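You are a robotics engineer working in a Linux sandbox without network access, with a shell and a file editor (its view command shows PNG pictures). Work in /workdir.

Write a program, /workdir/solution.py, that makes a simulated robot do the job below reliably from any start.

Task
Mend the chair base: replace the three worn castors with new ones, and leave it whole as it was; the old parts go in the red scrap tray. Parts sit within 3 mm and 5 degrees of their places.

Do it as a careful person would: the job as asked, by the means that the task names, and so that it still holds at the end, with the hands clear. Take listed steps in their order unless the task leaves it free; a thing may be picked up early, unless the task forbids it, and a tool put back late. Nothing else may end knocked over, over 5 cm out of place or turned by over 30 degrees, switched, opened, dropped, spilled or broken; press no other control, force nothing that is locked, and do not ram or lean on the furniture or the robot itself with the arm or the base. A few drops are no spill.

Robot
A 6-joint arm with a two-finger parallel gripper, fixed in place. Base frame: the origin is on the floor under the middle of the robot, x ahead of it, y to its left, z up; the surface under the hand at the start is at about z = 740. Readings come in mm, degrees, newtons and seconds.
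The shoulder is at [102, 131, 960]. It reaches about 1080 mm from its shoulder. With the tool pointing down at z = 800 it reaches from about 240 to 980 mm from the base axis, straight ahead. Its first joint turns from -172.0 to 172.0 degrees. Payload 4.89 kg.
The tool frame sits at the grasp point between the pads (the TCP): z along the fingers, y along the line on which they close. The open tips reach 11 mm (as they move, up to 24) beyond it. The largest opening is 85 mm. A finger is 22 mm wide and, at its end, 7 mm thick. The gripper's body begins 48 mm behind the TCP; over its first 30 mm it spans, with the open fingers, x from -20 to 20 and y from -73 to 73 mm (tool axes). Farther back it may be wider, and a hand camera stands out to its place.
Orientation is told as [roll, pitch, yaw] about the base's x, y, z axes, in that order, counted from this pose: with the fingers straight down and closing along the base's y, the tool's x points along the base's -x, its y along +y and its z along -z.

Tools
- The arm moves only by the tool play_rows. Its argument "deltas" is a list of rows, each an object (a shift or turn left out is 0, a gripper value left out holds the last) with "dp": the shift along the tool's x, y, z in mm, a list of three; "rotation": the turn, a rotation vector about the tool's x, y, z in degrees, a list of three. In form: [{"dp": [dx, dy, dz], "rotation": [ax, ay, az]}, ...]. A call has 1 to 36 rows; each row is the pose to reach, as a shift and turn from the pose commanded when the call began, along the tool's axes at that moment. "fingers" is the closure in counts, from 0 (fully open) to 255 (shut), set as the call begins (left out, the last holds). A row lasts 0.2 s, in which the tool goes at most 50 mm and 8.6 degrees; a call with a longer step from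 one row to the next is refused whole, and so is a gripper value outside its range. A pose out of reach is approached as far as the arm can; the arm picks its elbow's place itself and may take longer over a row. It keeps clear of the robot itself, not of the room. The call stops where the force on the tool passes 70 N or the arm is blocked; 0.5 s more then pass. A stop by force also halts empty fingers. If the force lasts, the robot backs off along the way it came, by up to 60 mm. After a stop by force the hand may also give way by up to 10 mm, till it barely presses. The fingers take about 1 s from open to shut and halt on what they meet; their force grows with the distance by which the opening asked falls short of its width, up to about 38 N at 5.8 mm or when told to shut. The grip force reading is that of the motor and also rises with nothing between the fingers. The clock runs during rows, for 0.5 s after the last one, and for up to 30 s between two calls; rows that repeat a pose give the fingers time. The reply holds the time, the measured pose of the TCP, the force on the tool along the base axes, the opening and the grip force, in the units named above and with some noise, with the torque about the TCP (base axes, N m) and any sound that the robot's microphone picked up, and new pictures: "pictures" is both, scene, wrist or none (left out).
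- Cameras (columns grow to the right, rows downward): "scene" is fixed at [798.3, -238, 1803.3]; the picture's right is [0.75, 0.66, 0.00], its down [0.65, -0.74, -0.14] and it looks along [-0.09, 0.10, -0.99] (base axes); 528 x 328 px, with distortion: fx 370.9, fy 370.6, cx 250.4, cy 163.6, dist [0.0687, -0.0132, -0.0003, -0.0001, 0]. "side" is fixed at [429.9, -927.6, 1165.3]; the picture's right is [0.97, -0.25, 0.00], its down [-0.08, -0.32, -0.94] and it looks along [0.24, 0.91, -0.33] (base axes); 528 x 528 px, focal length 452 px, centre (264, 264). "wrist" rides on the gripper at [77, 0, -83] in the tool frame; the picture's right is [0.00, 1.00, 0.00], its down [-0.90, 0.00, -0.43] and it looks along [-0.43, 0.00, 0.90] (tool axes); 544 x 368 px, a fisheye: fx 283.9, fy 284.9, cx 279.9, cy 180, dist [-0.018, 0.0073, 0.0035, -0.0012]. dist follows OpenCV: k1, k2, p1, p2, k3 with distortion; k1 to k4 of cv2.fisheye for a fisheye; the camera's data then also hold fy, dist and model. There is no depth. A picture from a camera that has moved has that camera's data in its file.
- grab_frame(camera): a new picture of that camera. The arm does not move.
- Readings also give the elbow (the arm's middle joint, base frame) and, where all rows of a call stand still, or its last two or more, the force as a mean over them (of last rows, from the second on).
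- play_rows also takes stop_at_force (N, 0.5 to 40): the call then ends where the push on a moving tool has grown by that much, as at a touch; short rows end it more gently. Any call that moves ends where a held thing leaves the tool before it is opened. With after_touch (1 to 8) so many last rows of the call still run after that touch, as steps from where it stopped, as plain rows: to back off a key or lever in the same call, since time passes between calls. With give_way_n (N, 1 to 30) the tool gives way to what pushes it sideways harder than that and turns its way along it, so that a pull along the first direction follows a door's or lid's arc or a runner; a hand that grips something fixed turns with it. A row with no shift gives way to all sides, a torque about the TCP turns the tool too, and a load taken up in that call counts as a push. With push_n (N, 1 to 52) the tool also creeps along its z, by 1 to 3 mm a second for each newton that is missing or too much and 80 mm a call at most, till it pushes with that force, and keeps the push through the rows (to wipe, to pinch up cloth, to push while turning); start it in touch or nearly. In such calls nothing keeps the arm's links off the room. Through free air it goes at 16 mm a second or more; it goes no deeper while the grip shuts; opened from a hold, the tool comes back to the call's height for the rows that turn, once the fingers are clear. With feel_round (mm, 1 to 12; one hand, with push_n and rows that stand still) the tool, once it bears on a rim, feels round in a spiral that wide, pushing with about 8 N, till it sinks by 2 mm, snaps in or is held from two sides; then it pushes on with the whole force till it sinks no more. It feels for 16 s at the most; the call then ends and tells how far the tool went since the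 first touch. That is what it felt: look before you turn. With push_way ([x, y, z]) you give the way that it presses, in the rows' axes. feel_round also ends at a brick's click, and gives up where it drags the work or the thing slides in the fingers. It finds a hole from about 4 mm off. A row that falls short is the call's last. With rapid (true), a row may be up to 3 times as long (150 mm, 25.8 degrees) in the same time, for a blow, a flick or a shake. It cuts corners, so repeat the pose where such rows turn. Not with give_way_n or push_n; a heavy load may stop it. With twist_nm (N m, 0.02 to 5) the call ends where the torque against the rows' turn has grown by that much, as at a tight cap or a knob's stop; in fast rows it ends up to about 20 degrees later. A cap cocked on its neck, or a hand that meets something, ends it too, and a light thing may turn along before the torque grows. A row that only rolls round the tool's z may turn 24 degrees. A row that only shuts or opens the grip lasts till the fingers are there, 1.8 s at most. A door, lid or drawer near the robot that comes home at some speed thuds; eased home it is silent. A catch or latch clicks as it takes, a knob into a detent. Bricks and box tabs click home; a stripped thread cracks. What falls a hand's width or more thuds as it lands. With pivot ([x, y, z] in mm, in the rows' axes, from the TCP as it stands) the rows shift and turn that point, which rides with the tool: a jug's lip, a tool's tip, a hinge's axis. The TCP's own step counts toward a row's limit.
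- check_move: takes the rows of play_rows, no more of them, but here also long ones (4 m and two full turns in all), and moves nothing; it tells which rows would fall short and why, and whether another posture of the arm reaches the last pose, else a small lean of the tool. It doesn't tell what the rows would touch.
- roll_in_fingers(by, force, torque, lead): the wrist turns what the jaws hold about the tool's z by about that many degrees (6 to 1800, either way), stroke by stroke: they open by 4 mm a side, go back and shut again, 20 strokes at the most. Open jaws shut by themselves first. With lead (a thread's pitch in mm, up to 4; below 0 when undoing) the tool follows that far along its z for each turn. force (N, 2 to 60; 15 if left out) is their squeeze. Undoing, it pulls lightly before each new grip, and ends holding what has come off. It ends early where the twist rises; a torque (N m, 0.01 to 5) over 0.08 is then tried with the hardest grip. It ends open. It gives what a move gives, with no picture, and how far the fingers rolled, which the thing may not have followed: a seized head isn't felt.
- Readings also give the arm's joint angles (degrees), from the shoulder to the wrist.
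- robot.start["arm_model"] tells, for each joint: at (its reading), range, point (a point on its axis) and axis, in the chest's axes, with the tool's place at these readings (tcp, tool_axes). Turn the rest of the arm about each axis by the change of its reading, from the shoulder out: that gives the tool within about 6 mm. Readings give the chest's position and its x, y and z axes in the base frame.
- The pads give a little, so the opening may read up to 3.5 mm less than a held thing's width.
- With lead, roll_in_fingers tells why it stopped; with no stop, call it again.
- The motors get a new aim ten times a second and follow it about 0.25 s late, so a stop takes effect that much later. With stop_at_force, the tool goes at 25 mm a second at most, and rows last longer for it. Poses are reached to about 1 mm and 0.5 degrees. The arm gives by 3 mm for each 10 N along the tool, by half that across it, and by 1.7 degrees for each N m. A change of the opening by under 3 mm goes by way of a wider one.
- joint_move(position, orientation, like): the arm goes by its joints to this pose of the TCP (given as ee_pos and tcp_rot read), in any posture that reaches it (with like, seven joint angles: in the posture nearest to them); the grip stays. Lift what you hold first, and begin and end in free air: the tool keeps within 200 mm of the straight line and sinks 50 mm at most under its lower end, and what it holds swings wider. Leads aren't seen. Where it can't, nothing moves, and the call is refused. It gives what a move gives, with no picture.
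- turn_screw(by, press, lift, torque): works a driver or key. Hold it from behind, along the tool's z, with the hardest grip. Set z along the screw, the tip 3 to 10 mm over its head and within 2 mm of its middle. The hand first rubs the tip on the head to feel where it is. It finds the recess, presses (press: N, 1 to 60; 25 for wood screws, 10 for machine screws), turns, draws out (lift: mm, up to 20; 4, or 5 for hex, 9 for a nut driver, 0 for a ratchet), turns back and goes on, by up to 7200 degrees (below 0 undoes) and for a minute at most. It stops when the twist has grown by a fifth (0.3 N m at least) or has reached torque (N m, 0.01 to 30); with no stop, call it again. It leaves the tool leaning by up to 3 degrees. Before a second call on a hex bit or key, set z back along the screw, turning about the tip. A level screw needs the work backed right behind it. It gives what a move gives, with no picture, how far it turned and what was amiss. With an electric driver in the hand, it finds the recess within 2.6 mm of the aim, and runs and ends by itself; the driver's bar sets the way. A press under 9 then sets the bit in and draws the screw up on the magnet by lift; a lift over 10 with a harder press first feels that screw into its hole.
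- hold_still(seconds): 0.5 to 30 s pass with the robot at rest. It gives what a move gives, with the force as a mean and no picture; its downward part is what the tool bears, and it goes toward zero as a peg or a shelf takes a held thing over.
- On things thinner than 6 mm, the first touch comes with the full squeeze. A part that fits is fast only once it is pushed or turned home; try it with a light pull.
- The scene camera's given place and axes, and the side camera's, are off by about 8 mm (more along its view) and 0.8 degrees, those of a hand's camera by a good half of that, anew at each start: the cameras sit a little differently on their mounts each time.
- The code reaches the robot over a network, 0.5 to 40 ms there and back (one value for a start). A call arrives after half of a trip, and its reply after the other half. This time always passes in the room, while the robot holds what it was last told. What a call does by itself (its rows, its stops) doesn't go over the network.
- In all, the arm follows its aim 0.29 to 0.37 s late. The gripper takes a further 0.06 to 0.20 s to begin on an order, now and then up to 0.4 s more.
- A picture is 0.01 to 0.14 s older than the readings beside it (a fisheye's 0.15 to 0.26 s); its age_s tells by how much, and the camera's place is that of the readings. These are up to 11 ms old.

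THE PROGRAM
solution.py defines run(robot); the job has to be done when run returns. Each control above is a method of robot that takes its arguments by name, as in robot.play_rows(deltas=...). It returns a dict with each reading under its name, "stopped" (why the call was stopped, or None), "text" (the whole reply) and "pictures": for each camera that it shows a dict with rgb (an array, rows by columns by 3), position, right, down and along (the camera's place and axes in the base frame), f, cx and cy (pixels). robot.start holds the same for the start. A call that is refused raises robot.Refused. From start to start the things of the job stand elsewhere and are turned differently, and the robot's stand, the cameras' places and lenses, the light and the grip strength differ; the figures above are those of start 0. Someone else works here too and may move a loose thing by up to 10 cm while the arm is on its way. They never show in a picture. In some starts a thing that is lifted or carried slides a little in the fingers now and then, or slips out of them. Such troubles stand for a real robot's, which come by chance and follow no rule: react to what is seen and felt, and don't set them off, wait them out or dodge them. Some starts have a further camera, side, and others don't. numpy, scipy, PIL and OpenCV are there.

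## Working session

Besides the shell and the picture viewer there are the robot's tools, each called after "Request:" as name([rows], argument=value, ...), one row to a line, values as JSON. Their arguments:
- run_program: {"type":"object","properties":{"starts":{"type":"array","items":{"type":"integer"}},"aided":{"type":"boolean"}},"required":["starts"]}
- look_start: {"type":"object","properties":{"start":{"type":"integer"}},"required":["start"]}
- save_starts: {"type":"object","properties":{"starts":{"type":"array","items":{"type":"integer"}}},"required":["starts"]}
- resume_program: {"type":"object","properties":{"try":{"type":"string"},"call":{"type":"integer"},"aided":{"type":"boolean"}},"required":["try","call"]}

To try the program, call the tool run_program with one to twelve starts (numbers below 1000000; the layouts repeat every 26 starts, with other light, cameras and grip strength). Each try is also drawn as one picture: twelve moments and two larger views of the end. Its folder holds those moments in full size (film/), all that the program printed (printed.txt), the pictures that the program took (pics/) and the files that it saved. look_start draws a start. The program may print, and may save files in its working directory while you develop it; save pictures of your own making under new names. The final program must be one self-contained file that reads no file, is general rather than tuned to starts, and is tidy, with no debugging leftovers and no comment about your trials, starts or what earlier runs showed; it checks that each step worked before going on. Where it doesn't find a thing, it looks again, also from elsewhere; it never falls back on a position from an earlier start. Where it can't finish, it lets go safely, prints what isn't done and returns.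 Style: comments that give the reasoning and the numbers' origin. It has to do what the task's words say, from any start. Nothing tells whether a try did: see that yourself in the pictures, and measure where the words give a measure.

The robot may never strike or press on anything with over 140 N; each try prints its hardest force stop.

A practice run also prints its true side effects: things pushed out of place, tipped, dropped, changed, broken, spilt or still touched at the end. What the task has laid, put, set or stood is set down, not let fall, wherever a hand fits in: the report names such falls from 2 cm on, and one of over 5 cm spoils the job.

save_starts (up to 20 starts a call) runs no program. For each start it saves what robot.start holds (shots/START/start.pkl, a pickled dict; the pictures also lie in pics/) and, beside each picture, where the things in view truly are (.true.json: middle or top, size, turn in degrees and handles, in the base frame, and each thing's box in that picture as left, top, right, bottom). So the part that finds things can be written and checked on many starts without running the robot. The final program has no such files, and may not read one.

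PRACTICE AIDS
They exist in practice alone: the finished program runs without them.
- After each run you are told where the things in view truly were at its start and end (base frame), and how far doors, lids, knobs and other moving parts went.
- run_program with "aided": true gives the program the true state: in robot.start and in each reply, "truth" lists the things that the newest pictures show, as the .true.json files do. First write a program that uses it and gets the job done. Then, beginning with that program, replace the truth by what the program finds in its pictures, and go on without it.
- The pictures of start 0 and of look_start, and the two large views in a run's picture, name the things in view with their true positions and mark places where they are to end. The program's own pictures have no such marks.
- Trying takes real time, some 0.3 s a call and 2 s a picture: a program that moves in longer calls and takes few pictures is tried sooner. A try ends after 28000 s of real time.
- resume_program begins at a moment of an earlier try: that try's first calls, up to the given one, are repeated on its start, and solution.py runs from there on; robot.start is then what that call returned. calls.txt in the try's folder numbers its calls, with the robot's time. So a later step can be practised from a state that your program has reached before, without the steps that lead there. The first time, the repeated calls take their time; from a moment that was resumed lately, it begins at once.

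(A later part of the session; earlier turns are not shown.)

```bash
cd /workdir && cat src/s0_head.py src/s1_parts.py src/s3_arm.py
```

```text
import collections
import contextlib
import functools
import itertools

import cv2
import numpy as np
from scipy.spatial import ConvexHull
from scipy.spatial.distance import cdist
from scipy.spatial.transform import Rotation

X, Y, Z = np.eye(3)


# ---------------------------------------------------------------- poses
# A pose is a 4 x 4 matrix; lengths are mm and angles degrees throughout.

def unit(v):
    v = np.asarray(v, float)
    return v / (np.linalg.norm(v, axis=-1, keepdims=True) + 1e-12)


def turn(vector):
    """The rotation matrix of a rotation vector."""
    return Rotation.from_rotvec(np.radians(vector)).as_matrix()


def turn_of(matrix):
    """The rotation vector of a rotation matrix."""
    return np.degrees(Rotation.from_matrix(matrix).as_rotvec())


def pose(place=(0, 0, 0), axes=np.eye(3)):
    T = np.eye(4)
    T[:3, :3], T[:3, 3] = axes, place
    return T


def inverse(T):
    return pose(-T[:3, :3].T @ T[:3, 3], T[:3, :3].T)


def apply(T, points):
    return np.asarray(points, float) @ T[:3, :3].T + T[:3, 3]


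def shifted(T, by):
    return pose(T[:3, 3] + by, T[:3, :3])


def nudged(T, step):
    """T after a shift step[:3] and a turn step[3:] about its own origin, both in the outer axes."""
    return pose(T[:3, 3] + step[:3], turn(step[3:]) @ T[:3, :3])


def apart(A, B):
    """Distance and angle between two poses."""
    return np.linalg.norm(A[:3, 3] - B[:3, 3]), np.linalg.norm(turn_of(A[:3, :3].T @ B[:3, :3]))


def between(A, B, share):
    return pose(A[:3, 3] + share * (B[:3, 3] - A[:3, 3]), A[:3, :3] @ turn(share * turn_of(A[:3, :3].T @ B[:3, :3])))


def heading(angle):
    return np.array([np.cos(np.radians(angle)), np.sin(np.radians(angle)), 0.0 * angle])


def bearing(v):
    return np.degrees(np.arctan2(v[1], v[0]))


def best_of(pairs):
    """The pair whose first item, its score, is highest."""
    return max(pairs, key=lambda pair: pair[0])


# ---------------------------------------------------------------- solids

class Solid:
    """A convex body: corners for outlines, faces for sight lines and clearance.

    tone tells how its outline shows: DARK (black plastic) gets brighter outwards, WARM (red or
    wood) gets bluer outwards, PALE may go either way; None only hides things or is in the way.
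    """
    DARK, PALE, WARM = 1, 2, 3

    def __init__(self, corners, tone=None, faces=None):
        self.corners, self.tone = np.asarray(corners, float), tone
        if faces is None:
            faces = ConvexHull(self.corners).equations
            faces = faces[np.unique(faces.round(3) + 0.0, axis=0, return_index=True)[1]]
        self.faces = faces
        self.low, self.high = self.corners.min(0), self.corners.max(0)
        self.middle = (self.low + self.high) / 2
        self.radius = np.linalg.norm(self.corners - self.middle, axis=1).max()

    def at(self, T):
        normals = self.faces[:, :3] @ T[:3, :3].T
        return Solid(apply(T, self.corners), self.tone,
                     np.column_stack([normals, self.faces[:, 3] - normals @ T[:3, 3]]))

    def distance(self, points):
        """Never more than the true distance; below zero inside."""
        return (points @ self.faces[:, :3].T + self.faces[:, 3]).max(-1)

    def entry(self, eye, rays):
        """How far each unit ray from eye runs before it enters; inf where it passes by."""
        out = np.full(len(rays), np.inf)
        to = self.middle - eye
        along = rays @ to
        near = np.flatnonzero((to @ to - along ** 2 < self.radius ** 2) & (along > -self.radius))
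        if len(near):
            slope = rays[near] @ self.faces[:, :3].T
            slope[slope == 0] = 1e-12
            t = -(self.faces[:, :3] @ eye + self.faces[:, 3]) / slope
            enter = np.where(slope < 0, t, -np.inf).max(1)
            leave = np.where(slope > 0, t, np.inf).min(1)
            out[near] = np.where((enter < leave) & (leave > 0), enter, np.inf)
        return out


def placed(solids, T):
    return [s.at(T) for s in solids]


def first_hit(solids, eye, rays):
    out = np.full(len(rays), np.inf)
    for s in solids:
        out = np.minimum(out, s.entry(eye, rays))
    return out


def box(xs, ys, zs):
    return np.array(list(itertools.product(xs, ys, zs)), float)


def lathe(profile, axis=2, about=(0, 0, 0), sides=28, arc=None):
    """Corners of a body of revolution; profile lists (radius, place along the axis)."""
    angles = np.radians(np.linspace(*arc, sides) if arc else np.arange(sides) * 360.0 / sides)
    first, second = [np.eye(3)[k] for k in range(3) if k != axis]
    ring = np.outer(np.cos(angles), first) + np.outer(np.sin(angles), second)
    return np.concatenate([r * ring + h * np.eye(3)[axis] for r, h in profile]) + about


# ---------------------------------------------------------------- the parts
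# Dimensions come from fitting these shapes to calibrated close-up pictures.

TABLE = 740.0           # the task's rough height of the surface; the survey measures it
STEM_X = 18.0           # a castor's frame: origin mid-axle, y along the axle, stem towards -z
STEM_TIP = np.array([STEM_X, 0, -58.0])
CASTOR_WIDTH = 46.0     # across the wheels' faces
STEM_DEPTH = 21.5       # how far the stem goes into its socket
LEG_LENGTH = 240.0      # hub to socket
SOCKET_TOP = 102.5      # over the table
SEATED = 139.5          # a seated castor's axle over the table
TRAY = np.array([139.0, 64.0, 50.0])     # half length, half width, height
TRAY_FLOOR = 4.0
RACK = np.array([128.0, 45.0, 28.0])
# A castor with a level axle rests at these tilts from stem-down, with its axle this high.
RESTS = {42.3: 34.5, 71.0: 29.4, 117.0: 25.3, 146.0: 25.0}


def castor_shape(tone, hub, pieces=1):
    """Stem, neck and web, then the wheels and the hood. In one piece the hood is a full half drum."""
    wheel = [(24.8, 7.9), (24.8, 20.2), (23.3, 21.5), (16.0, 23.2)]
    web = np.concatenate([lathe([(4.8, -22), (4.8, 6)], about=(23.7, 0, 0), sides=8),
                          lathe([(hub, -4.5), (hub, 4.5)], axis=1, sides=12)])
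    hood, arcs = list(itertools.product((27, 29.4), (-22.8, 22.8))), np.linspace(184.7, 355.3, pieces + 1)
    return [Solid(lathe([(5.4, -35), (5.4, -56), (3.9, -58)], about=(STEM_X, 0, 0), sides=12), Solid.PALE),
            Solid(lathe([(9.6, -35), (9.6, -22)], about=(STEM_X, 0, 0), sides=14), tone),
            Solid(web, tone),
            Solid(lathe(wheel, axis=1, sides=24), tone),
            Solid(lathe([(r, -y) for r, y in wheel], axis=1, sides=24), tone),
            *(Solid(lathe(hood, axis=1, sides=12 // pieces + 1, arc=arc), tone) for arc in zip(arcs, arcs[1:]))]


# A worn castor is grey, and tangled thread fills the gap between its wheels.
NEW_SHAPE, WORN_SHAPE = castor_shape(Solid.DARK, 5), castor_shape(Solid.PALE, 23)
NEAR_SHAPE = castor_shape(Solid.DARK, 5, 4)     # between the fingers, the hood's hollow shows
BLACK_PARTS, DRUM = NEW_SHAPE[1:], NEW_SHAPE[3:]
# A castor as an obstacle: wheels with hood, neck, stem.
CASTOR_BULK = [Solid(np.concatenate([lathe([(25.5, -23), (25.5, 23)], axis=1, sides=14),
                                     lathe([(30, -23), (30, 23)], axis=1, sides=8, arc=(184, 356))])),
               Solid(lathe([(10, -36), (10, -12)], about=(STEM_X, 0, 0), sides=8)),
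               Solid(lathe([(6, -36), (6, -58)], about=(STEM_X, 0, 0), sides=6))]


def base_shape():
    leg = np.concatenate([box([30], [-21.7, 21.7], [31.3, 73.8]), box([230], [-12.4, 12.4], [76.6, 94.0])])
    boss = lathe([(15.8, 71.6), (15.8, SOCKET_TOP - 0.3)], about=(LEG_LENGTH, 0, 0), sides=18)
    star = [Solid(c, Solid.DARK).at(pose(axes=turn(72 * k * Z))) for k in range(5) for c in (leg, boss)]
    return star + [Solid(lathe([(39, 0), (39, 92), (30, 102)], sides=12)),
                   Solid(lathe([(62, 0), (62, 13)], sides=16))]


def block(half_length, half_width, height, tone=None):
    return Solid(box([-half_length, half_length], [-half_width, half_width], [0, height]), tone)


BASE_SHAPE = base_shape()
RACK_SHAPE = [block(*RACK, Solid.WARM)]
TRAY_SHAPE = [Solid(np.concatenate([lathe([(8, 0), (10, TRAY[2])], sides=8, about=corner) for corner in
                                    box([10 - TRAY[0], TRAY[0] - 10], [10 - TRAY[1], TRAY[1] - 10], [0])]),
                    Solid.WARM)]
TRAY_BULK = ([block(TRAY[0], TRAY[1], TRAY_FLOOR)]
             + [block(2.5, TRAY[1], TRAY[2]).at(pose(s * (TRAY[0] - 1) * X)) for s in (1, -1)]
             + [block(TRAY[0], 2.5, TRAY[2]).at(pose(s * (TRAY[1] - 1) * Y)) for s in (1, -1)])
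# The robot's own dark plate, mast and foot, from the point where its first two axes meet.
STAND = [Solid(box([-190, 125], [-235, 140], [-230, -160])),
         Solid(lathe([(40, -160), (40, 900)], about=(-135, -172, 0), sides=10)),
         Solid(lathe([(85, -160), (85, 70)], sides=12))]


# ---------------------------------------------------------------- the hand

OPEN = 85.0


@functools.lru_cache(maxsize=None)
def finger_shapes(width):
    """The two fingers at an opening, in the tool frame. Each rides on a 57.5 mm parallelogram."""
    half = width / 2
    swing = np.arcsin((half - 5.7) / 57.5)
    joint = np.array([half + 7.5, 57.5 * np.cos(swing) - 77.5])
    crank = 0.575 - swing
    elbow = np.array([30.6 + 31.7 * np.cos(crank), -83.5 + 31.7 * np.sin(crank)])
    knuckle = joint + (18, -6.5)

    def link(ends, half_x, radius):
        return np.concatenate([lathe([(radius, -half_x), (radius, half_x)], axis=0, sides=8, about=(0, *e))
                               for e in ends])

    one = [box([-11, 11], [half, half + 7.5], [joint[1] + 7, joint[1] + 44.5]),
           box([-8, 8], [half + 4, half + 13], [joint[1], joint[1] + 38]),
           link([joint, (13.2, -77.5)], 19.5, 6.2),
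           link([joint, knuckle, elbow, (30.6, -83.5)], 14.5, 6.5)]
    return [Solid(c * (1, side, 1)) for side in (1, -1) for c in one]


PALM = [Solid(np.concatenate([box([-19, 19], [-20, 20], [-63]), box([-19, 19], [-43, 43], [-80, -100])])),
        Solid(box([-57, -36], [-15, 15], [-120, -76]))]
CAMERA_CUBE = Solid(box([-14, 14], [-14, 14], [-14, 14])).at(pose((83, 0, -95.5), turn(-25.5 * Y)))


def skin(solids, gap):
    """Points over the solids' surfaces, about gap apart, corners first."""
    out = []
    for s in solids:
        triangles = s.corners[ConvexHull(s.corners).simplices]
        shares = np.array([(a, b, 12 - a - b) for a in range(13) for b in range(13 - a)]) / 12
        points = np.concatenate([s.corners, (shares @ triangles).reshape(-1, 3)])
        while len(points):
            out.append(points[0])
            points = points[np.linalg.norm(points - points[0], axis=1) > gap]
    return np.array(out)


def balls(points, radius):
    return np.column_stack([points, np.full(len(points), float(radius))])


@functools.lru_cache(maxsize=None)
def hand_balls(width):
    """The hand as balls (x, y, z, radius) in the tool frame: fine at the tips, coarse further back."""
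    fingers = finger_shapes(width)
    body = [(0, 0, z) for z in range(-120, -290, -20)]
    # The task gives the body's front as 48 mm behind the TCP, nearer than it looks.
    front = box(np.arange(-18, 19, 9), np.arange(-18, 19, 9), [-50])
    return np.concatenate([balls(skin(fingers[0::4] + fingers[1::4], 7), 0),
                           balls(skin(fingers[2::4] + fingers[3::4], 11), 1.5),
                           balls(skin(PALM + [CAMERA_CUBE], 13), 2), balls(front, 4),
                           balls(body, 41), balls([(45, 0, -116), (60, 0, -108)], 10),
                           balls(lathe([(26, -98)], sides=8), 14)])


CASTOR_SKIN = skin(NEW_SHAPE[:2] + DRUM, 7)


# ---------------------------------------------------------------- the arm

class Trouble(Exception):
    """A step did not work; the caller looks again and tries anew."""


class Kinematics:
    """Closed-form joint angles of the elbow-up, wrist-down posture in which the arm starts."""

    def __init__(self, start):
        model = start['arm_model']
        p = np.array(model['point'], float) + start['chest position']
        tcp = np.array(model['tcp'], float) + start['chest position']
        side, along = np.array(model['axis'][1], float), np.array(model['tool_axes'][2], float)
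        self.base = np.array([p[0, 0], p[0, 1], p[1, 2]])
        self.tool = (tcp - p[5]) @ along
        wrist = tcp - self.tool * along
        self.upper, self.fore, self.hand = (np.linalg.norm(np.cross(v, side))
                                            for v in (p[3] - p[1], p[4] - p[3], wrist - p[4]))
        self.shoulder_side, self.fore_side, self.wrist_side = ((v - self.base) @ side for v in (p[1], p[4], wrist))
        self.limits = np.delete(np.array(model['range'], float), 2, 0)
        # A nearly straight elbow and a nearly aligned wrist are singular, so both are kept away.
        self.limits[2, 0], self.limits[4] = 14, (14, 166)
        # Nothing is seen of the room behind, so the elbow stays within 370 mm of the first axis there.
        self.limits[1, 0] = -41

    def frame(self, places, along):
        """For tool places and directions: wrist centre, arm plane (out, side) and the wrist's link."""
        wrist = places - self.tool * along
        to = wrist - self.base
        radius = np.maximum(np.hypot(to[..., 0], to[..., 1]), self.wrist_side + 1e-6)
        first = np.arctan2(to[..., 1], to[..., 0]) - np.arcsin(self.wrist_side / radius)
        out = np.stack([np.cos(first), np.sin(first), 0 * first], -1)
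        side = np.cross(Z, out)
        return wrist, out, side, unit(np.cross(along, side))

    def solve(self, poses):
        """Joint angles, the degrees left to the nearest limit, and the links as balls."""
        x, along = poses[:, :3, 0], poses[:, :3, 2]
        wrist, out, side, link = self.frame(poses[:, :3, 3], along)
        end = wrist - self.hand * link
        r, h = ((end - self.base) * out).sum(1), end[:, 2] - self.base[2]
        bend = np.arccos(np.clip((r * r + h * h - self.upper ** 2 - self.fore ** 2)
                                 / (2 * self.upper * self.fore), -1, 1))
        lift = np.arctan2(r, h) - np.arctan2(self.fore * np.sin(bend), self.upper + self.fore * np.cos(bend))
        q = np.degrees(np.column_stack([
            np.arctan2(out[:, 1], out[:, 0]), lift, bend, lift + bend + np.arctan2(link[:, 2], (link * out).sum(1)),
            np.arccos(np.clip((along * side).sum(1), -1, 1)),
            np.arctan2((np.cross(-link, x) * along).sum(1), -(link * x).sum(1))]))
        spare = np.minimum(q - self.limits[:, 0], self.limits[:, 1] - q).min(1)
        elbow = self.base + self.upper * (np.sin(lift)[:, None] * out + np.cos(lift)[:, None] * Z)
        inner = end + (self.fore_side - self.wrist_side) * side
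        links = [(wrist - 45 * link, 52), (end + 25 * link, 58), (end - 25 * link, 58), ((end + inner) / 2, 55),
                 (inner - 25 * side, 62)] + [(inner + s * (elbow + self.fore_side * side - inner), 58)
                                             for s in (0, 0.15, 0.3, 0.5, 0.7, 0.85, 1)]
        # The hand and wrist must stay off the robot's own column and upper arm.
        shoulder = self.base + self.shoulder_side * side
        for point in (wrist, end, inner, poses[:, :3, 3] - 110 * along):
            for a, b in ((shoulder, elbow + self.shoulder_side * side), (self.base - 400 * Z, self.base + 20 * Z)):
                share = np.clip(((point - a) * (b - a)).sum(-1) / ((b - a) ** 2).sum(-1), 0, 1)
                gap = np.linalg.norm(point - a - share[:, None] * (b - a), axis=1)
                spare = np.where(gap < 165, -1, spare)
        return q, spare, np.stack([balls(*ball) for ball in links], 1)

    def leg(self, A, B, gap=12.0):
        """Poses from A (left out) to B. The last joint turns evenly, so it never crosses its limit."""
        roll = self.solve(np.array([A, B]))[0][:, 5]
        distance, angle = apart(A, B)
        count = int(np.ceil(max(distance / gap, angle / 4, abs(roll[1] - roll[0]) / 4, 1)))
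        share = np.arange(1, count + 1)[:, None] / count
        poses = np.tile(np.eye(4), (count, 1, 1))
        poses[:, :3, 3] = A[:3, 3] + share * (B[:3, 3] - A[:3, 3])
        if angle < 12 and abs(roll[1] - roll[0]) < 180:
            poses[:, :3, :3] = A[:3, :3] @ turn(share * turn_of(A[:3, :3].T @ B[:3, :3]))
            return poses
        along = unit(A[:3, 2] + share * (B[:3, 2] - A[:3, 2]))
        link = self.frame(poses[:, :3, 3], along)[3]
        roll = np.radians(roll[0] + share * (roll[1] - roll[0]))
        x = -np.cos(roll) * link - np.sin(roll) * np.cross(along, link)
        poses[:, :3, :3] = np.stack([x, np.cross(along, x), along], -1)
        return poses

    def path(self, stations, gap=12.0):
        return np.concatenate([stations[:1]] + [self.leg(a, b, gap) for a, b in zip(stations, stations[1:])])


FAR = 30.0      # clearances are not told apart beyond this


def clearance(world_balls, solids, table=-np.inf):
    """For each set of balls (sets by balls by 4): the least gap to the solids and the table."""
    sets, each = world_balls.shape[:2]
    flat = world_balls.reshape(-1, 4)
    gaps = np.minimum(flat[:, 2] - flat[:, 3] - table, FAR)
    least, most = (flat[:, :3] - flat[:, 3:]).min(0) - FAR, (flat[:, :3] + flat[:, 3:]).max(0) + FAR
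    solids = [s for s in solids if (s.high > least).all() and (s.low < most).all()]
    low = np.flatnonzero(flat[:, 2] - flat[:, 3] < max([s.high[2] for s in solids], default=-np.inf) + FAR)
    x, y, reach = flat[low, 0], flat[low, 1], flat[low, 3] + FAR
    for s in solids:
        near = low[(x + reach > s.low[0]) & (x - reach < s.high[0]) & (y + reach > s.low[1]) & (y - reach < s.high[1])]
        near = near[flat[near, 2] - flat[near, 3] < s.high[2] + FAR]
        gaps[near] = np.minimum(gaps[near], s.distance(flat[near, :3]) - flat[near, 3])
    return gaps.reshape(sets, each).min(1)


def lowest(poses, local_balls):
    """The height of the lowest of the balls, which are given in a moving frame, at each of its poses."""
    return (poses[:, 2, :3] @ local_balls[:, :3].T - local_balls[:, 3]).min(1) + poses[:, 2, 3]


def carried(poses, local_balls):
    """Balls given in a moving frame, at each of its poses."""
    out = np.empty((len(poses), len(local_balls), 4))
    out[..., :3] = local_balls[:, :3] @ poses[:, :3, :3].transpose(0, 2, 1) + poses[:, None, :3, 3]
    out[..., 3] = local_balls[:, 3]
    return out


class Arm:
    """Moves the robot. Rows count from the commanded pose, so that pose is kept track of here."""
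    DOWN = np.diag([-1.0, 1.0, -1.0])

    def __init__(self, robot):
        self.robot = robot
        self.kinematics = Kinematics(robot.start)
        self.mount = [np.eye(4)]
        self.sounds = []
        self.held = None        # the pose, in the tool frame, of the castor between the fingers
        self.held_width = 0.0
        self.read(robot.start)
        self.aim = self.pose
        self.camera = inverse(self.pose) @ View(robot.start['pictures']['wrist']).told

    def read(self, reply):
        self.pose = pose(reply['ee_pos'],
                         Rotation.from_euler('xyz', reply['tcp_rot'], degrees=True).as_matrix() @ self.DOWN)
        self.force = np.array(reply.get('mean force', reply['ft_force']), float)
        self.width = float(reply['grip_width'])
        self.squeeze = float(reply['grasp_force'])
        self.stopped = reply['stopped']
        self.sounds += [word for line in reply['text'].splitlines() if line.startswith('heard')
                        for word in ('snap', 'pop', 'thud') if word in line]

    def play(self, poses, **options):
        """One call through the poses; tells whether it ran to its end."""
        back = inverse(self.aim)
        rows = [{'dp': (back @ T)[:3, 3].tolist(), 'rotation': turn_of((back @ T)[:3, :3]).tolist()} for T in poses]
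        try:
            self.read(self.robot.play_rows(deltas=rows, **options))
        except self.robot.Refused as refusal:
            raise Trouble(f'a move was refused: {refusal}') from None
        if self.stopped:
            self.aim = self.pose if 'now the measured' in self.stopped else self.stopped_on([self.aim] + list(poses))
        else:
            self.aim = poses[-1]
        if self.held is not None and self.width < self.held_width - 8:
            self.held = None
            raise Trouble('a castor slipped out of the fingers')
        return not self.stopped

    def stopped_on(self, poses):
        """A stop leaves the commanded pose on the rows' line, as far along as the tool got."""
        here = self.pose[:3, 3]
        places = np.array([T[:3, 3] for T in poses])
        steps = np.diff(places, axis=0)
        shares = np.clip(((here - places[:-1]) * steps).sum(1) / ((steps ** 2).sum(1) + 1e-9), 0, 1)
        line = [between(a, b, share) for a, b, share in zip(poses, poses[1:], shares)]
        return min(line, key=lambda T: np.dot(apart(T, self.pose), (1, 0.5)))

    def follow(self, stations, speed=180.0, guard=None):
        """Goes through the stations at up to speed mm/s; with guard, it stops at that many newtons."""
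        path = self.kinematics.path([self.aim] + list(stations), gap=min(speed * 0.05, 4.0))
        # A row lasts 0.2 s and may turn 8.6 degrees; a degree is paced like 4.5 mm at full speed.
        steps = np.array([apart(a, b) for a, b in zip(path, path[1:])])
        time = np.concatenate([[0], np.cumsum(np.maximum(steps[:, 0] / (0.2 * speed), steps[:, 1] / 7.5) + 1e-9)])
        ramp = min(1.0, time[-1] / 4)
        marks = np.linspace(ramp, time[-1] - ramp, int(np.ceil(time[-1] - 2 * ramp)) + 1)
        rows = []
        for mark in [ramp / 3, *marks, time[-1] - ramp / 3]:
            k = min(np.searchsorted(time, mark), len(path) - 1)
            rows.append(between(path[k - 1], path[k], (mark - time[k - 1]) / (time[k] - time[k - 1])))
        rows += [path[-1]] * 2
        options = {} if guard is None else {'stop_at_force': guard}
        return all(self.play(rows[k:k + 36], **options) for k in range(0, len(rows), 36))

    def go(self, stations, **options):
        """As follow, for a move that should meet nothing."""
        if not self.follow(stations, **options):
            raise Trouble(f'a move was cut short: {self.stopped}')
        distance, angle = apart(self.pose, self.aim)
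        if distance > 2.5 or angle > 1:
            # The arm misses by 1 mm and 0.5 degrees at most, so track of the commanded pose was lost.
            self.aim = self.pose if angle > 0.6 else pose(self.pose[:3, 3], self.aim[:3, :3])
            if distance > 15 or not self.follow(stations[-1:], speed=25, guard=10):
                raise Trouble(f'a move ended {distance:.0f} mm short')

    def settle(self, T):
        """Takes out the millimetre by which the arm misses a pose."""
        for _ in range(2):
            distance, angle = apart(self.pose, T)
            if distance < 0.4 and angle < 0.3:
                return
            self.go([T @ inverse(self.pose) @ self.aim], speed=40)

    def feel_in(self, newtons):
        """Presses straight down and feels round, 5 mm wide, for a hole to sink into."""
        self.play([self.aim] * 5, push_n=newtons, feel_round=5, push_way=(-self.aim[2, :3]).tolist())
        if 'now the measured' not in (self.stopped or ''):
            # The commanded pose crept along, and lies beyond the tool by the arm's give of 0.25 mm a newton.
            self.aim = pose(self.pose[:3, 3] - 0.25 * self.force, self.aim[:3, :3])

    def fingers(self, width):
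        """Opens to a width, or shuts with the full force for 0. A count is a third of a millimetre."""
        counts = 255 if width == 0 else int(np.clip(round((OPEN - width) * 3), 0, 255))
        self.play([self.aim] * 5, fingers=counts)

    def view(self, camera='wrist', of_held=False):
        picture = self.robot.grab_frame(camera=camera)['pictures'][camera]
        if camera != 'wrist':
            return View(picture)
        hand = finger_shapes(round(self.width)) + PALM
        if self.held is not None and not of_held:
            hand += placed(CASTOR_BULK, self.held)
        return View(picture, self.mount, placed(hand, self.pose))

    @staticmethod
    def balls(width, held):
        """The hand, and the castor in it, in the tool frame."""
        hand = hand_balls(round(width))
        return hand if held is None else np.concatenate([hand, balls(apply(held, CASTOR_SKIN), 0)])

    def room(self, poses, width, solids, table, held=None):
        """The least gap of hand, arm and held castor at each pose; below zero where out of reach."""
        poses = np.asarray(poses)
        _, spare, links = self.kinematics.solve(poses)
        gaps = np.where(spare > 3, clearance(links, solids, table), -FAR)
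        local = self.balls(width, held)
        todo = np.flatnonzero(gaps > 0)
        for k in range(0, len(todo), 400):
            some = todo[k:k + 400]
            gaps[some] = np.minimum(gaps[some], clearance(carried(poses[some], local), solids, table))
        return gaps
```

```bash
cd /workdir && cat src/s5_scene.py
```

```text
# ---------------------------------------------------------------- the work place

class Scene:
    """What is known of the table and the things on it, and the moves that look at them."""

    def __init__(self, arm):
        self.arm = arm
        self.stand = placed(STAND, pose(arm.kinematics.base))
        self.base = self.tray = self.rack = None
        self.castors = []       # all castors but the one in the hand
        self.taken = None       # the castor last taken; it is in the hand while arm.held is set
        self.seats = []         # the pose of each socket's castor as it was found
        self.worn_count = 0
        self.top = None         # the space over the table
        self.bare = None        # open places on the table
        self.mishaps = []       # tool poses at which something went wrong
        self.chance = np.random.default_rng(0)

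    @property
    def table(self):
        return TABLE if self.base is None else self.base.place[2]

    def seat_of(self, castor):
        """The seat whose socket the castor's stem stands in, or None."""
        tip, upright = apply(castor.pose, STEM_TIP), castor.pose[2, 2] > 0.7
        return next((s for s in self.seats if upright and np.linalg.norm(apply(s, STEM_TIP) - tip) < STEM_DEPTH), None)

    def sits_well(self, castor):
        """Within the task's 3 mm and 5 degrees of its seat, less what a measurement may be off."""
        seat = self.seat_of(castor)
        return seat is not None and bool(np.less(apart(castor.pose, seat), (2.5, 4)).all())

    def in_tray(self, place):
        """Whether a castor with its axle at this place lies in the tray, and not on its rim."""
        return bool((abs(apply(inverse(self.tray.pose), place)) < TRAY + (-15, -15, 20)).all())

    def missing(self, shape):
        """How many such castors are not accounted for."""
        known = self.castors + [self.taken] * (self.arm.held is not None)
        return (len(self.seats) if shape is NEW_SHAPE else self.worn_count) - sum(c.shape is shape for c in known)

    def bodies(self, skip=None):
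        return [b for b in (self.base, self.tray, self.rack, *self.castors) if b is not None and b is not skip]

    def solids(self, skip=None):
        """What hides things. The tray is open, so its walls stand in for its outline."""
        walls = [Solid(s.corners, Solid.WARM, s.faces) for s in self.tray.obstacles()] if self.tray else []
        return self.stand + [s for b in self.bodies(skip) for s in (walls if b is self.tray else b.solids())]

    def obstacles(self, skip=None):
        return self.stand[:2] + [s for b in self.bodies(skip) for s in b.obstacles()]

    def room(self, poses):
        return self.arm.room(poses, self.arm.width, self.obstacles(), self.table, self.arm.held)

    def strain(self, tools):
        """A cost for each tool pose: for leaning, for nearness to a joint's limit or a mishap, and for straying.

        The room is known to be free only over the table, so the wrist is best kept within 560 mm of
        the hub. A cost of 1 is about what a second grasp is worth.
        """
        _, spare, links = self.arm.kinematics.solve(tools)
        lean = np.degrees(np.arccos(np.clip(-tools[:, 2, 2], -1, 1)))
        wrist = links[:, :5]
        stray = (np.linalg.norm(wrist[..., :2] - self.base.place[:2], axis=2) + wrist[..., 3]).max(1)
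        cost = 0.5 * (lean / 55) ** 2 + np.maximum(12 - spare, 0) / 15 + np.maximum(stray - 560, 0) / 15
        for T in self.mishaps:
            near = np.linalg.norm(tools[:, :3, 3] - T[:3, 3], axis=1) < 25
            cost += 0.7 * near * (tools[:, :3, 2] @ T[:3, 2] > 0.93) * (abs(tools[:, :3, 1] @ T[:3, 1]) > 0.93)
        return np.where((spare > 4) & (lean < 73), cost, np.inf)

    def effort(self, tools):
        """Roughly the seconds that it takes to get to each of the poses."""
        q = self.arm.kinematics.solve(np.concatenate([[self.arm.aim], tools]))[0]
        distance = np.linalg.norm(tools[:, :3, 3] - self.arm.aim[:3, 3], axis=1)
        return np.maximum(abs(q[1:] - q[0]).max(1) / 40, distance / 200)

    def route(self, start, goal, width, held=None, skip=None, clearances=(18, 11)):
        """A way from start to goal, or None: the stations in the open, from the first to the last.

        An end that lies close to something is joined to the open by a straight line.
        """
        room = functools.partial(self.arm.room, width=width, solids=self.obstacles(skip), table=self.table, held=held)
        if room([goal])[0] < 0:
            return None

        def exits(T):
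            gap = room([T])[0]
            if gap > 20:
                return [T]
            found = []
            for way in (Z, -T[:3, 2], unit(Z - T[:3, 2])):
                line = [shifted(T, far * way) for far in range(8, 161, 8)]
                gaps = room(line)
                gaps = gaps[np.minimum.accumulate(gaps) > min(gap - 1.5, 4)]
                if len(gaps):
                    end = np.minimum(gaps, 21).argmax()
                    found.append((min(gaps[end], 21) + gaps[:end + 1].min() / 10, line[end]))
            return [T for _, T in sorted(found, key=lambda pair: -pair[0])] + [T]

        def free(way, clear):
            path = self.arm.kinematics.path(way)
            # Loose things may have been moved, so away from its ends the way stays above them all.
            floor = np.min([T[2, 3] - 1 + 0.5 * np.linalg.norm(path[:, :2, 3] - T[:2, 3], axis=1)
                            for T in (way[0], way[-1])], axis=0)
            return (path[:, 2, 3] >= np.minimum(floor, self.table + 118)).all() and room(path).min() > clear

        def over(a, b):
            low, high = sorted((a[2, 3], b[2, 3]))
            yield [a, b]
            for height in sorted([high, *(h for h in self.table + np.arange(120, 400, 30) if h > low + 10)]):
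                yield [a] + [shifted(T, max(height - T[2, 3], 0) * Z) for T in (a, b)] + [b]

        def inwards(ends, clear):
            hub = self.base.place if self.base else goal[:3, 3]
            inward = unit((self.arm.kinematics.base - hub) * (1, 1, 0))
            middle = pose(hub * (1, 1, 0) + 60 * inward + (self.table + 260) * Z,
                          turn(bearing(-inward) * Z) @ Arm.DOWN)
            steps = self.chance.uniform((-70, -70, 0, -15, -15, 0), (70, 70, 110, 15, 15, 0), (40, 6))
            ways = ([T, nudged(T, step), middle] for step in [np.zeros(6), *steps] for T in ends)
            return next((way for way in ways if free(way, clear)), None)

        starts, goals = exits(start), exits(goal)
        for clear in clearances:
            firsts, lasts = ([T for T, gap in zip(ends, room(ends)) if gap > clear] for ends in (starts, goals))
            for a, b in itertools.product(firsts[:2], lasts[:2]):
                for way in over(a, b):
                    if free(way, clear):
                        return way
            # At the end of its reach the arm cannot rise, so there the way leads in over the base first.
            there = lasts and inwards(firsts, clear)
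            back = there and inwards(lasts, clear)
            if back:
                return there + back[1::-1]
        return None

    def travel(self, *goals):
        """Goes to the first of the goals to which there is a free way.

        It feels its way where things are near, and from 90 mm over the table down, where a thing
        that someone has moved could be.
        """
        arm = self.arm
        for goal in goals:
            way = self.route(arm.aim, goal, arm.width, arm.held, clearances=(18, 11, 6))
            if way is None:
                continue
            if way[0] is not arm.aim:
                arm.go(way[:1], speed=25, guard=10)
            path = arm.kinematics.path(way)
            last = max(np.flatnonzero(lowest(path, arm.balls(arm.width, arm.held)) > self.table + 90), default=0)
            if last > 0:
                arm.go(path[1:last + 1], speed=200 if arm.held is None else 140)
            if last < len(path) - 1 or way[-1] is not goal:
                arm.go([*path[last + 1:], goal], speed=25, guard=10)
            return
        raise Trouble('there is no free way')

    # ------------------------------------------------------------ looking

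    def view(self, of_held=False):
        view = self.arm.view(of_held=of_held)
        view.white = table_colour(view, self.base)
        return view

    def viewpoints(self, target, distance):
        """Tool poses, clear of everything, from which the hand camera faces the target."""
        ways = [Z] + [np.cos(np.radians(e)) * heading(a) + np.sin(np.radians(e)) * Z
                      for e, step in ((75, 45), (60, 30), (47, 20), (35, 20)) for a in range(0, 360, step)]
        cameras = []
        for way in ways:
            for angle in range(0, 360, 30):
                right = unit(np.cross(-way, np.cross(heading(angle), -way)))
                # The target sits 8 degrees above the picture's middle, away from the fingers.
                axes = np.column_stack([right, np.cross(-way, right), -way]) @ turn(-8 * X)
                cameras.append(pose(target + distance * way, axes))
        cameras = np.array(cameras)
        tools = cameras @ inverse(self.arm.camera)
        ok = (tools[:, 2, 2] < -0.6) & (tools[:, 2, 3] > self.table + 112) & (self.strain(tools) < 0.9)
        if ok.any():
            ok[ok] = self.room(tools[ok]) > 24
        return tools[ok], cameras[ok]

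    def look_from(self, tools, merits):
        """A picture from the best of the poses that can be got to."""
        self.travel(*tools[np.argsort(-merits)[:8]])
        return self.view()

    def look_round(self, target, count, distance=230, skip=None, views=()):
        """More pictures of the target, from well-spread directions in which little hides it."""
        views = list(views)
        tools, cameras = (np.concatenate(part) for part in
                          zip(*(self.viewpoints(target, distance + more) for more in (0, 70))))
        if len(tools) == 0:
            return self.look_round(target, count, distance + 140, skip, views) if distance < 450 else views
        eyes, each = np.unique(cameras[:, :3, 3].round(), axis=0, return_inverse=True)
        solids = self.solids(skip)
        dark = [s for s in solids if s.tone in (Solid.DARK, None)]
        points = target + np.concatenate([box(*[(-22, 0, 22)] * 3), lathe([(42, 0)], sides=8)])
        shown = []
        for eye in eyes:
            rays, far = unit(points - eye), np.linalg.norm(points - eye, axis=1)
            free, on_dark = first_hit(solids, eye, rays) > far - 15, np.isfinite(first_hit(dark, eye, rays))
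            shown.append(np.mean(free * (1 - 0.7 * on_dark)) * (distance / far.mean()) ** 0.5)
        ways = unit(cameras[:, :3, 3] - target)
        for _ in range(count):
            nearest = np.max([ways @ unit(v.eye - target) for v in views] or [0 * ways[:, 0]], axis=0)
            spread = np.minimum(np.degrees(np.arccos(np.clip(nearest, -1, 1))) / 50, 1)
            views.append(self.look_from(tools, np.array(shown)[each.ravel()] * spread - 0.04 * self.effort(tools)))
        return views

    def overview(self, turned=0.0):
        """A picture from above each gap between the legs, or above each leg if turned by 36.

        The hand faces outwards for each, which shows the table's rim and the camera's mounting error.
        """
        views = []
        far_side = bearing(self.base.place)
        for angle in far_side + np.sort((bearing(self.base.pose[:3, 0]) + 36 + turned - far_side + 72 * np.arange(5)) % 360):
            out = heading(angle)
            target = self.base.place + 210 * out
            tools, cameras = self.viewpoints(target, 400)
            if len(tools):
                steep = unit(cameras[:, :3, 3] - target) @ unit(Z + 0.2 * out)
                views.append(self.look_from(tools, 4 * steep - cameras[:, :3, 1] @ out - 0.03 * self.effort(tools)))
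        return views

    def find_base(self):
        """Finds the chair base in the fixed camera, and makes sure of it from above."""
        for aside in (0, 1, -1):
            if aside:
                # The arm may have hidden it.
                self.base = None
                self.travel(pose(480 * heading(55 * aside) + (TABLE + 380) * Z, turn(55 * aside * Z) @ Arm.DOWN))
            for _, T in find_star(self.arm.view('scene'), (0, 0), 1200, TABLE, 2):
                self.base = Body(T, BASE_SHAPE)
                tools, cameras = self.viewpoints(T[:3, 3], 460)
                if len(tools) == 0:
                    continue
                view = self.look_from(tools, -3 * cameras[:, 2, 2] - 0.03 * self.effort(tools))
                self.base.pose = find_star(view, T[:3, 3], 330, TABLE)[0][1]
                fit([self.base], [view], [], (8, 5, 3), ON_TABLE)
                share, count = support(self.base, [view], [], 2.5)
                if share > 0.45 and count > 150:
                    return view
        raise Trouble('the chair base was not found')

    def find_all_seated(self, views):
        places = apply(self.base.pose, [LEG_LENGTH * heading(72 * k) + SEATED * Z for k in range(5)])
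        return [c for c in (find_seated(place, views, self.base.solids()) for place in places) if c is not None]

    def survey(self):
        """Measures the base and the hand camera's mount together, and notes how each castor sits."""
        views = [self.find_base()] + self.overview()
        for turned in (36, 18, None):
            fit([self.base], views, [], (6, 4, 3, 2), UPRIGHT, True)
            self.castors = self.find_all_seated(views)
            if len(self.castors) == 5 and sum(c.worn for c in self.castors) == 3:
                break
            if turned is None:
                raise Trouble('three worn and two good castors were not made out on the base')
            views += self.overview(turned)
        # From above, height cannot be told from the camera's offset; slanting close views settle it.
        nearest = min(self.castors, key=lambda c: np.linalg.norm(c.place[:2]))
        views += self.look_round(nearest.place - 20 * Z, 3, 220, nearest)
        fit([self.base] + self.castors, views, [], (4, 3, 2, 2), UPRIGHT, True)
        for castor in self.castors:
            # The socket's place is known better from the whole base than from one castor.
            angle = bearing(apply(inverse(self.base.pose), apply(castor.pose, STEM_TIP)))
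            socket = apply(self.base.pose, LEG_LENGTH * heading(72 * round(angle / 72)) + SEATED * Z)
            self.seats.append(pose(socket, castor.pose[:3, :3]) @ pose(-STEM_X * X))
        self.worn_count = sum(c.worn for c in self.castors)
        self.top = find_top(views, self.base.place, self.solids())
        return views

    def take_stock(self):
        """Finds everything anew. Where something is missing, it looks from above the legs as well."""
        views = self.overview() if self.seats else self.survey()
        self.check_seats(views)
        grid = plane(self.base.place, 660, 6, self.table)
        for again in (False, True):
            if again:
                views += self.overview(36)
            self.tray = self.rack = None
            self.tray, self.rack = [find_block(views, grid, self.top, self.solids(), *looks) for looks in (
                (is_red, TRAY, TRAY_SHAPE, TRAY_BULK), (is_wood, RACK, RACK_SHAPE, None))]
            self.find_loose(views, grid)
            if self.tray and self.rack and self.missing(NEW_SHAPE) <= 0 and self.missing(WORN_SHAPE) <= 0:
                break
        if self.tray is None:
            raise Trouble('the tray was not found')
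        grid = grid[::4, ::4]
        share, seen = colour_map(views, grid, is_bare, self.solids())
        self.bare = grid[(share > 0.6) & (seen > 1) & (self.top.distance(grid) < -70)
                         & (np.linalg.norm(grid - self.base.place, axis=-1) < 440)]

    def check_seats(self, views):
        """Finds what each socket holds; it takes a closer look at whatever is not as expected."""
        for seat in self.seats:
            place = apply(seat, STEM_X * X)
            known = next((c for c in self.castors if self.seat_of(c) is seat), None)
            seen = find_seated(place, views, self.base.solids())
            if (known or seen) and not (known and seen and seen.worn == known.worn and self.sits_well(seen)):
                seen = find_seated(place, views + self.look_round(place, 3, skip=known), self.base.solids(), (0, 7, 14))
            self.castors = [c for c in self.castors + [seen] if c is not known and c is not None]

    def seeing(self, views, place):
        return [view for view in views if view.sees(place[None], self.base.solids())[0]]

    def find_loose(self, views, grid):
        """Finds the loose castors: where they were, where the pictures suggest one, and where one was lost."""
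        lost = []
        for castor in [c for c in self.castors if self.seat_of(c) is None]:
            solids = in_line(self.solids(castor), views, castor.place)
            worth, seen = fitted(castor.shape, castor.pose, views, solids, self.table)
            if worth > 0.65:
                castor.pose = seen.pose
            else:
                self.castors.remove(castor)
                lost.append(castor)
        for shape in (NEW_SHAPE, WORN_SHAPE):
            tried = []
            while self.missing(shape) > 0 and len(tried) < 8:
                places = itertools.chain(itertools.islice(spots(shape, views, grid, self.top, self.solids()), 6),
                                         (c.place for c in lost if c.shape is shape))
                done = tried + [c.place for c in self.castors]
                spot = next((p for p in places if cdist([p], done).min(initial=np.inf) > 32), None)
                if spot is None:
                    break
                tried.append(spot)
                near = self.seeing(views, spot)
                worth, castor = find_castor(shape, spot, near, self.solids(), self.table) if len(near) > 2 else (0, None)
                if worth < 0.7:
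                    worth, castor = find_castor(shape, spot, near + self.look_round(spot, 3), self.solids(), self.table)
                if worth > 0.55 and cdist([castor.place], [c.place for c in self.castors]).min(initial=np.inf) > 35:
                    self.castors.append(castor)

    def measure(self, castor):
        """Measures a loose castor from close by, and returns the pictures."""
        views = self.look_round(castor.place, 2, skip=castor)
        for enough, sure in ((0.7, 0.07), (0.65, 0.05), (0.55, 0)):
            worth, seen = find_castor(castor.shape, castor.place, views, self.solids(castor), self.table, castor.pose)
            if worth < 0.3:
                break
            lead, seen = either_way(seen, views, self.solids(castor), self.table)
            if worth > 0.55:
                castor.pose = seen.pose
            if worth > enough and lead >= sure:
                return views
            if sure:
                # A further picture is best spent on the neck, with the castor's own body counted as hiding it.
                views = self.look_round(apply(castor.pose, -30 * Z), 1, views=views)
        raise Trouble('a castor is not where it was expected')

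    def confirm(self, castor, views):
        """A last look before the hand closes in on a loose castor, since it may have been moved."""
        view, was = self.view(), castor.pose
        solids = in_line(self.solids(castor), [view], castor.place)
        # From this near, 2.5 pixels are about 1.3 mm.
        share, count = support(castor, [view], solids, 2.5)
        fit([castor], views + [view], self.solids(castor), (3, 2))
        if (share < 0.42 and count > 30) or not np.less(apart(castor.pose, was), (4, 7)).all():
            raise Trouble('a castor is no longer where it was')

    def confirm_tray(self):
        """The same for the tray: its outline is there, and it is red within."""
        view = self.view()
        others = [s for b in self.bodies(self.tray) for s in b.solids()]
        within = apply(self.tray.pose, box(np.arange(-130, 131, 10), np.arange(-55, 56, 10), [TRAY[2]]))
        within = within[view.sees(within)]
        within = within[np.isinf(first_hit(others, view.eye, unit(within - view.eye)))]
        red = is_red(view.sample(view.rgb, view.pixels(within)) / view.white)
        share, count = support(self.tray, [view], others, 3)
        if (share < 0.55 and count > 40) or (~red).sum() > 0.3 * len(red) + 5:
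            raise Trouble('the tray is no longer where it was')

    def measure_held(self):
        """Finds how the castor sits between the fingers, where it may have slid or been taken for its twin."""
        view, tool = self.view(of_held=True), self.arm.pose
        was = tool @ self.arm.held
        others = in_line(self.solids(), [view], was[:3, 3])
        found = []
        for shape, T, doubt in ([(WORN_SHAPE, was, 0)] if self.taken.worn else
                                [(NEAR_SHAPE, was, 0), (NEAR_SHAPE, twin(was), 0.04)]):
            share, seen = find_held(shape, T, view, tool, others)
            found.append((share + stem_merit(seen, [view], others) - doubt, seen.pose))
        self.taken.pose = best_of(found)[1]
        self.arm.held = inverse(tool) @ self.taken.pose
```

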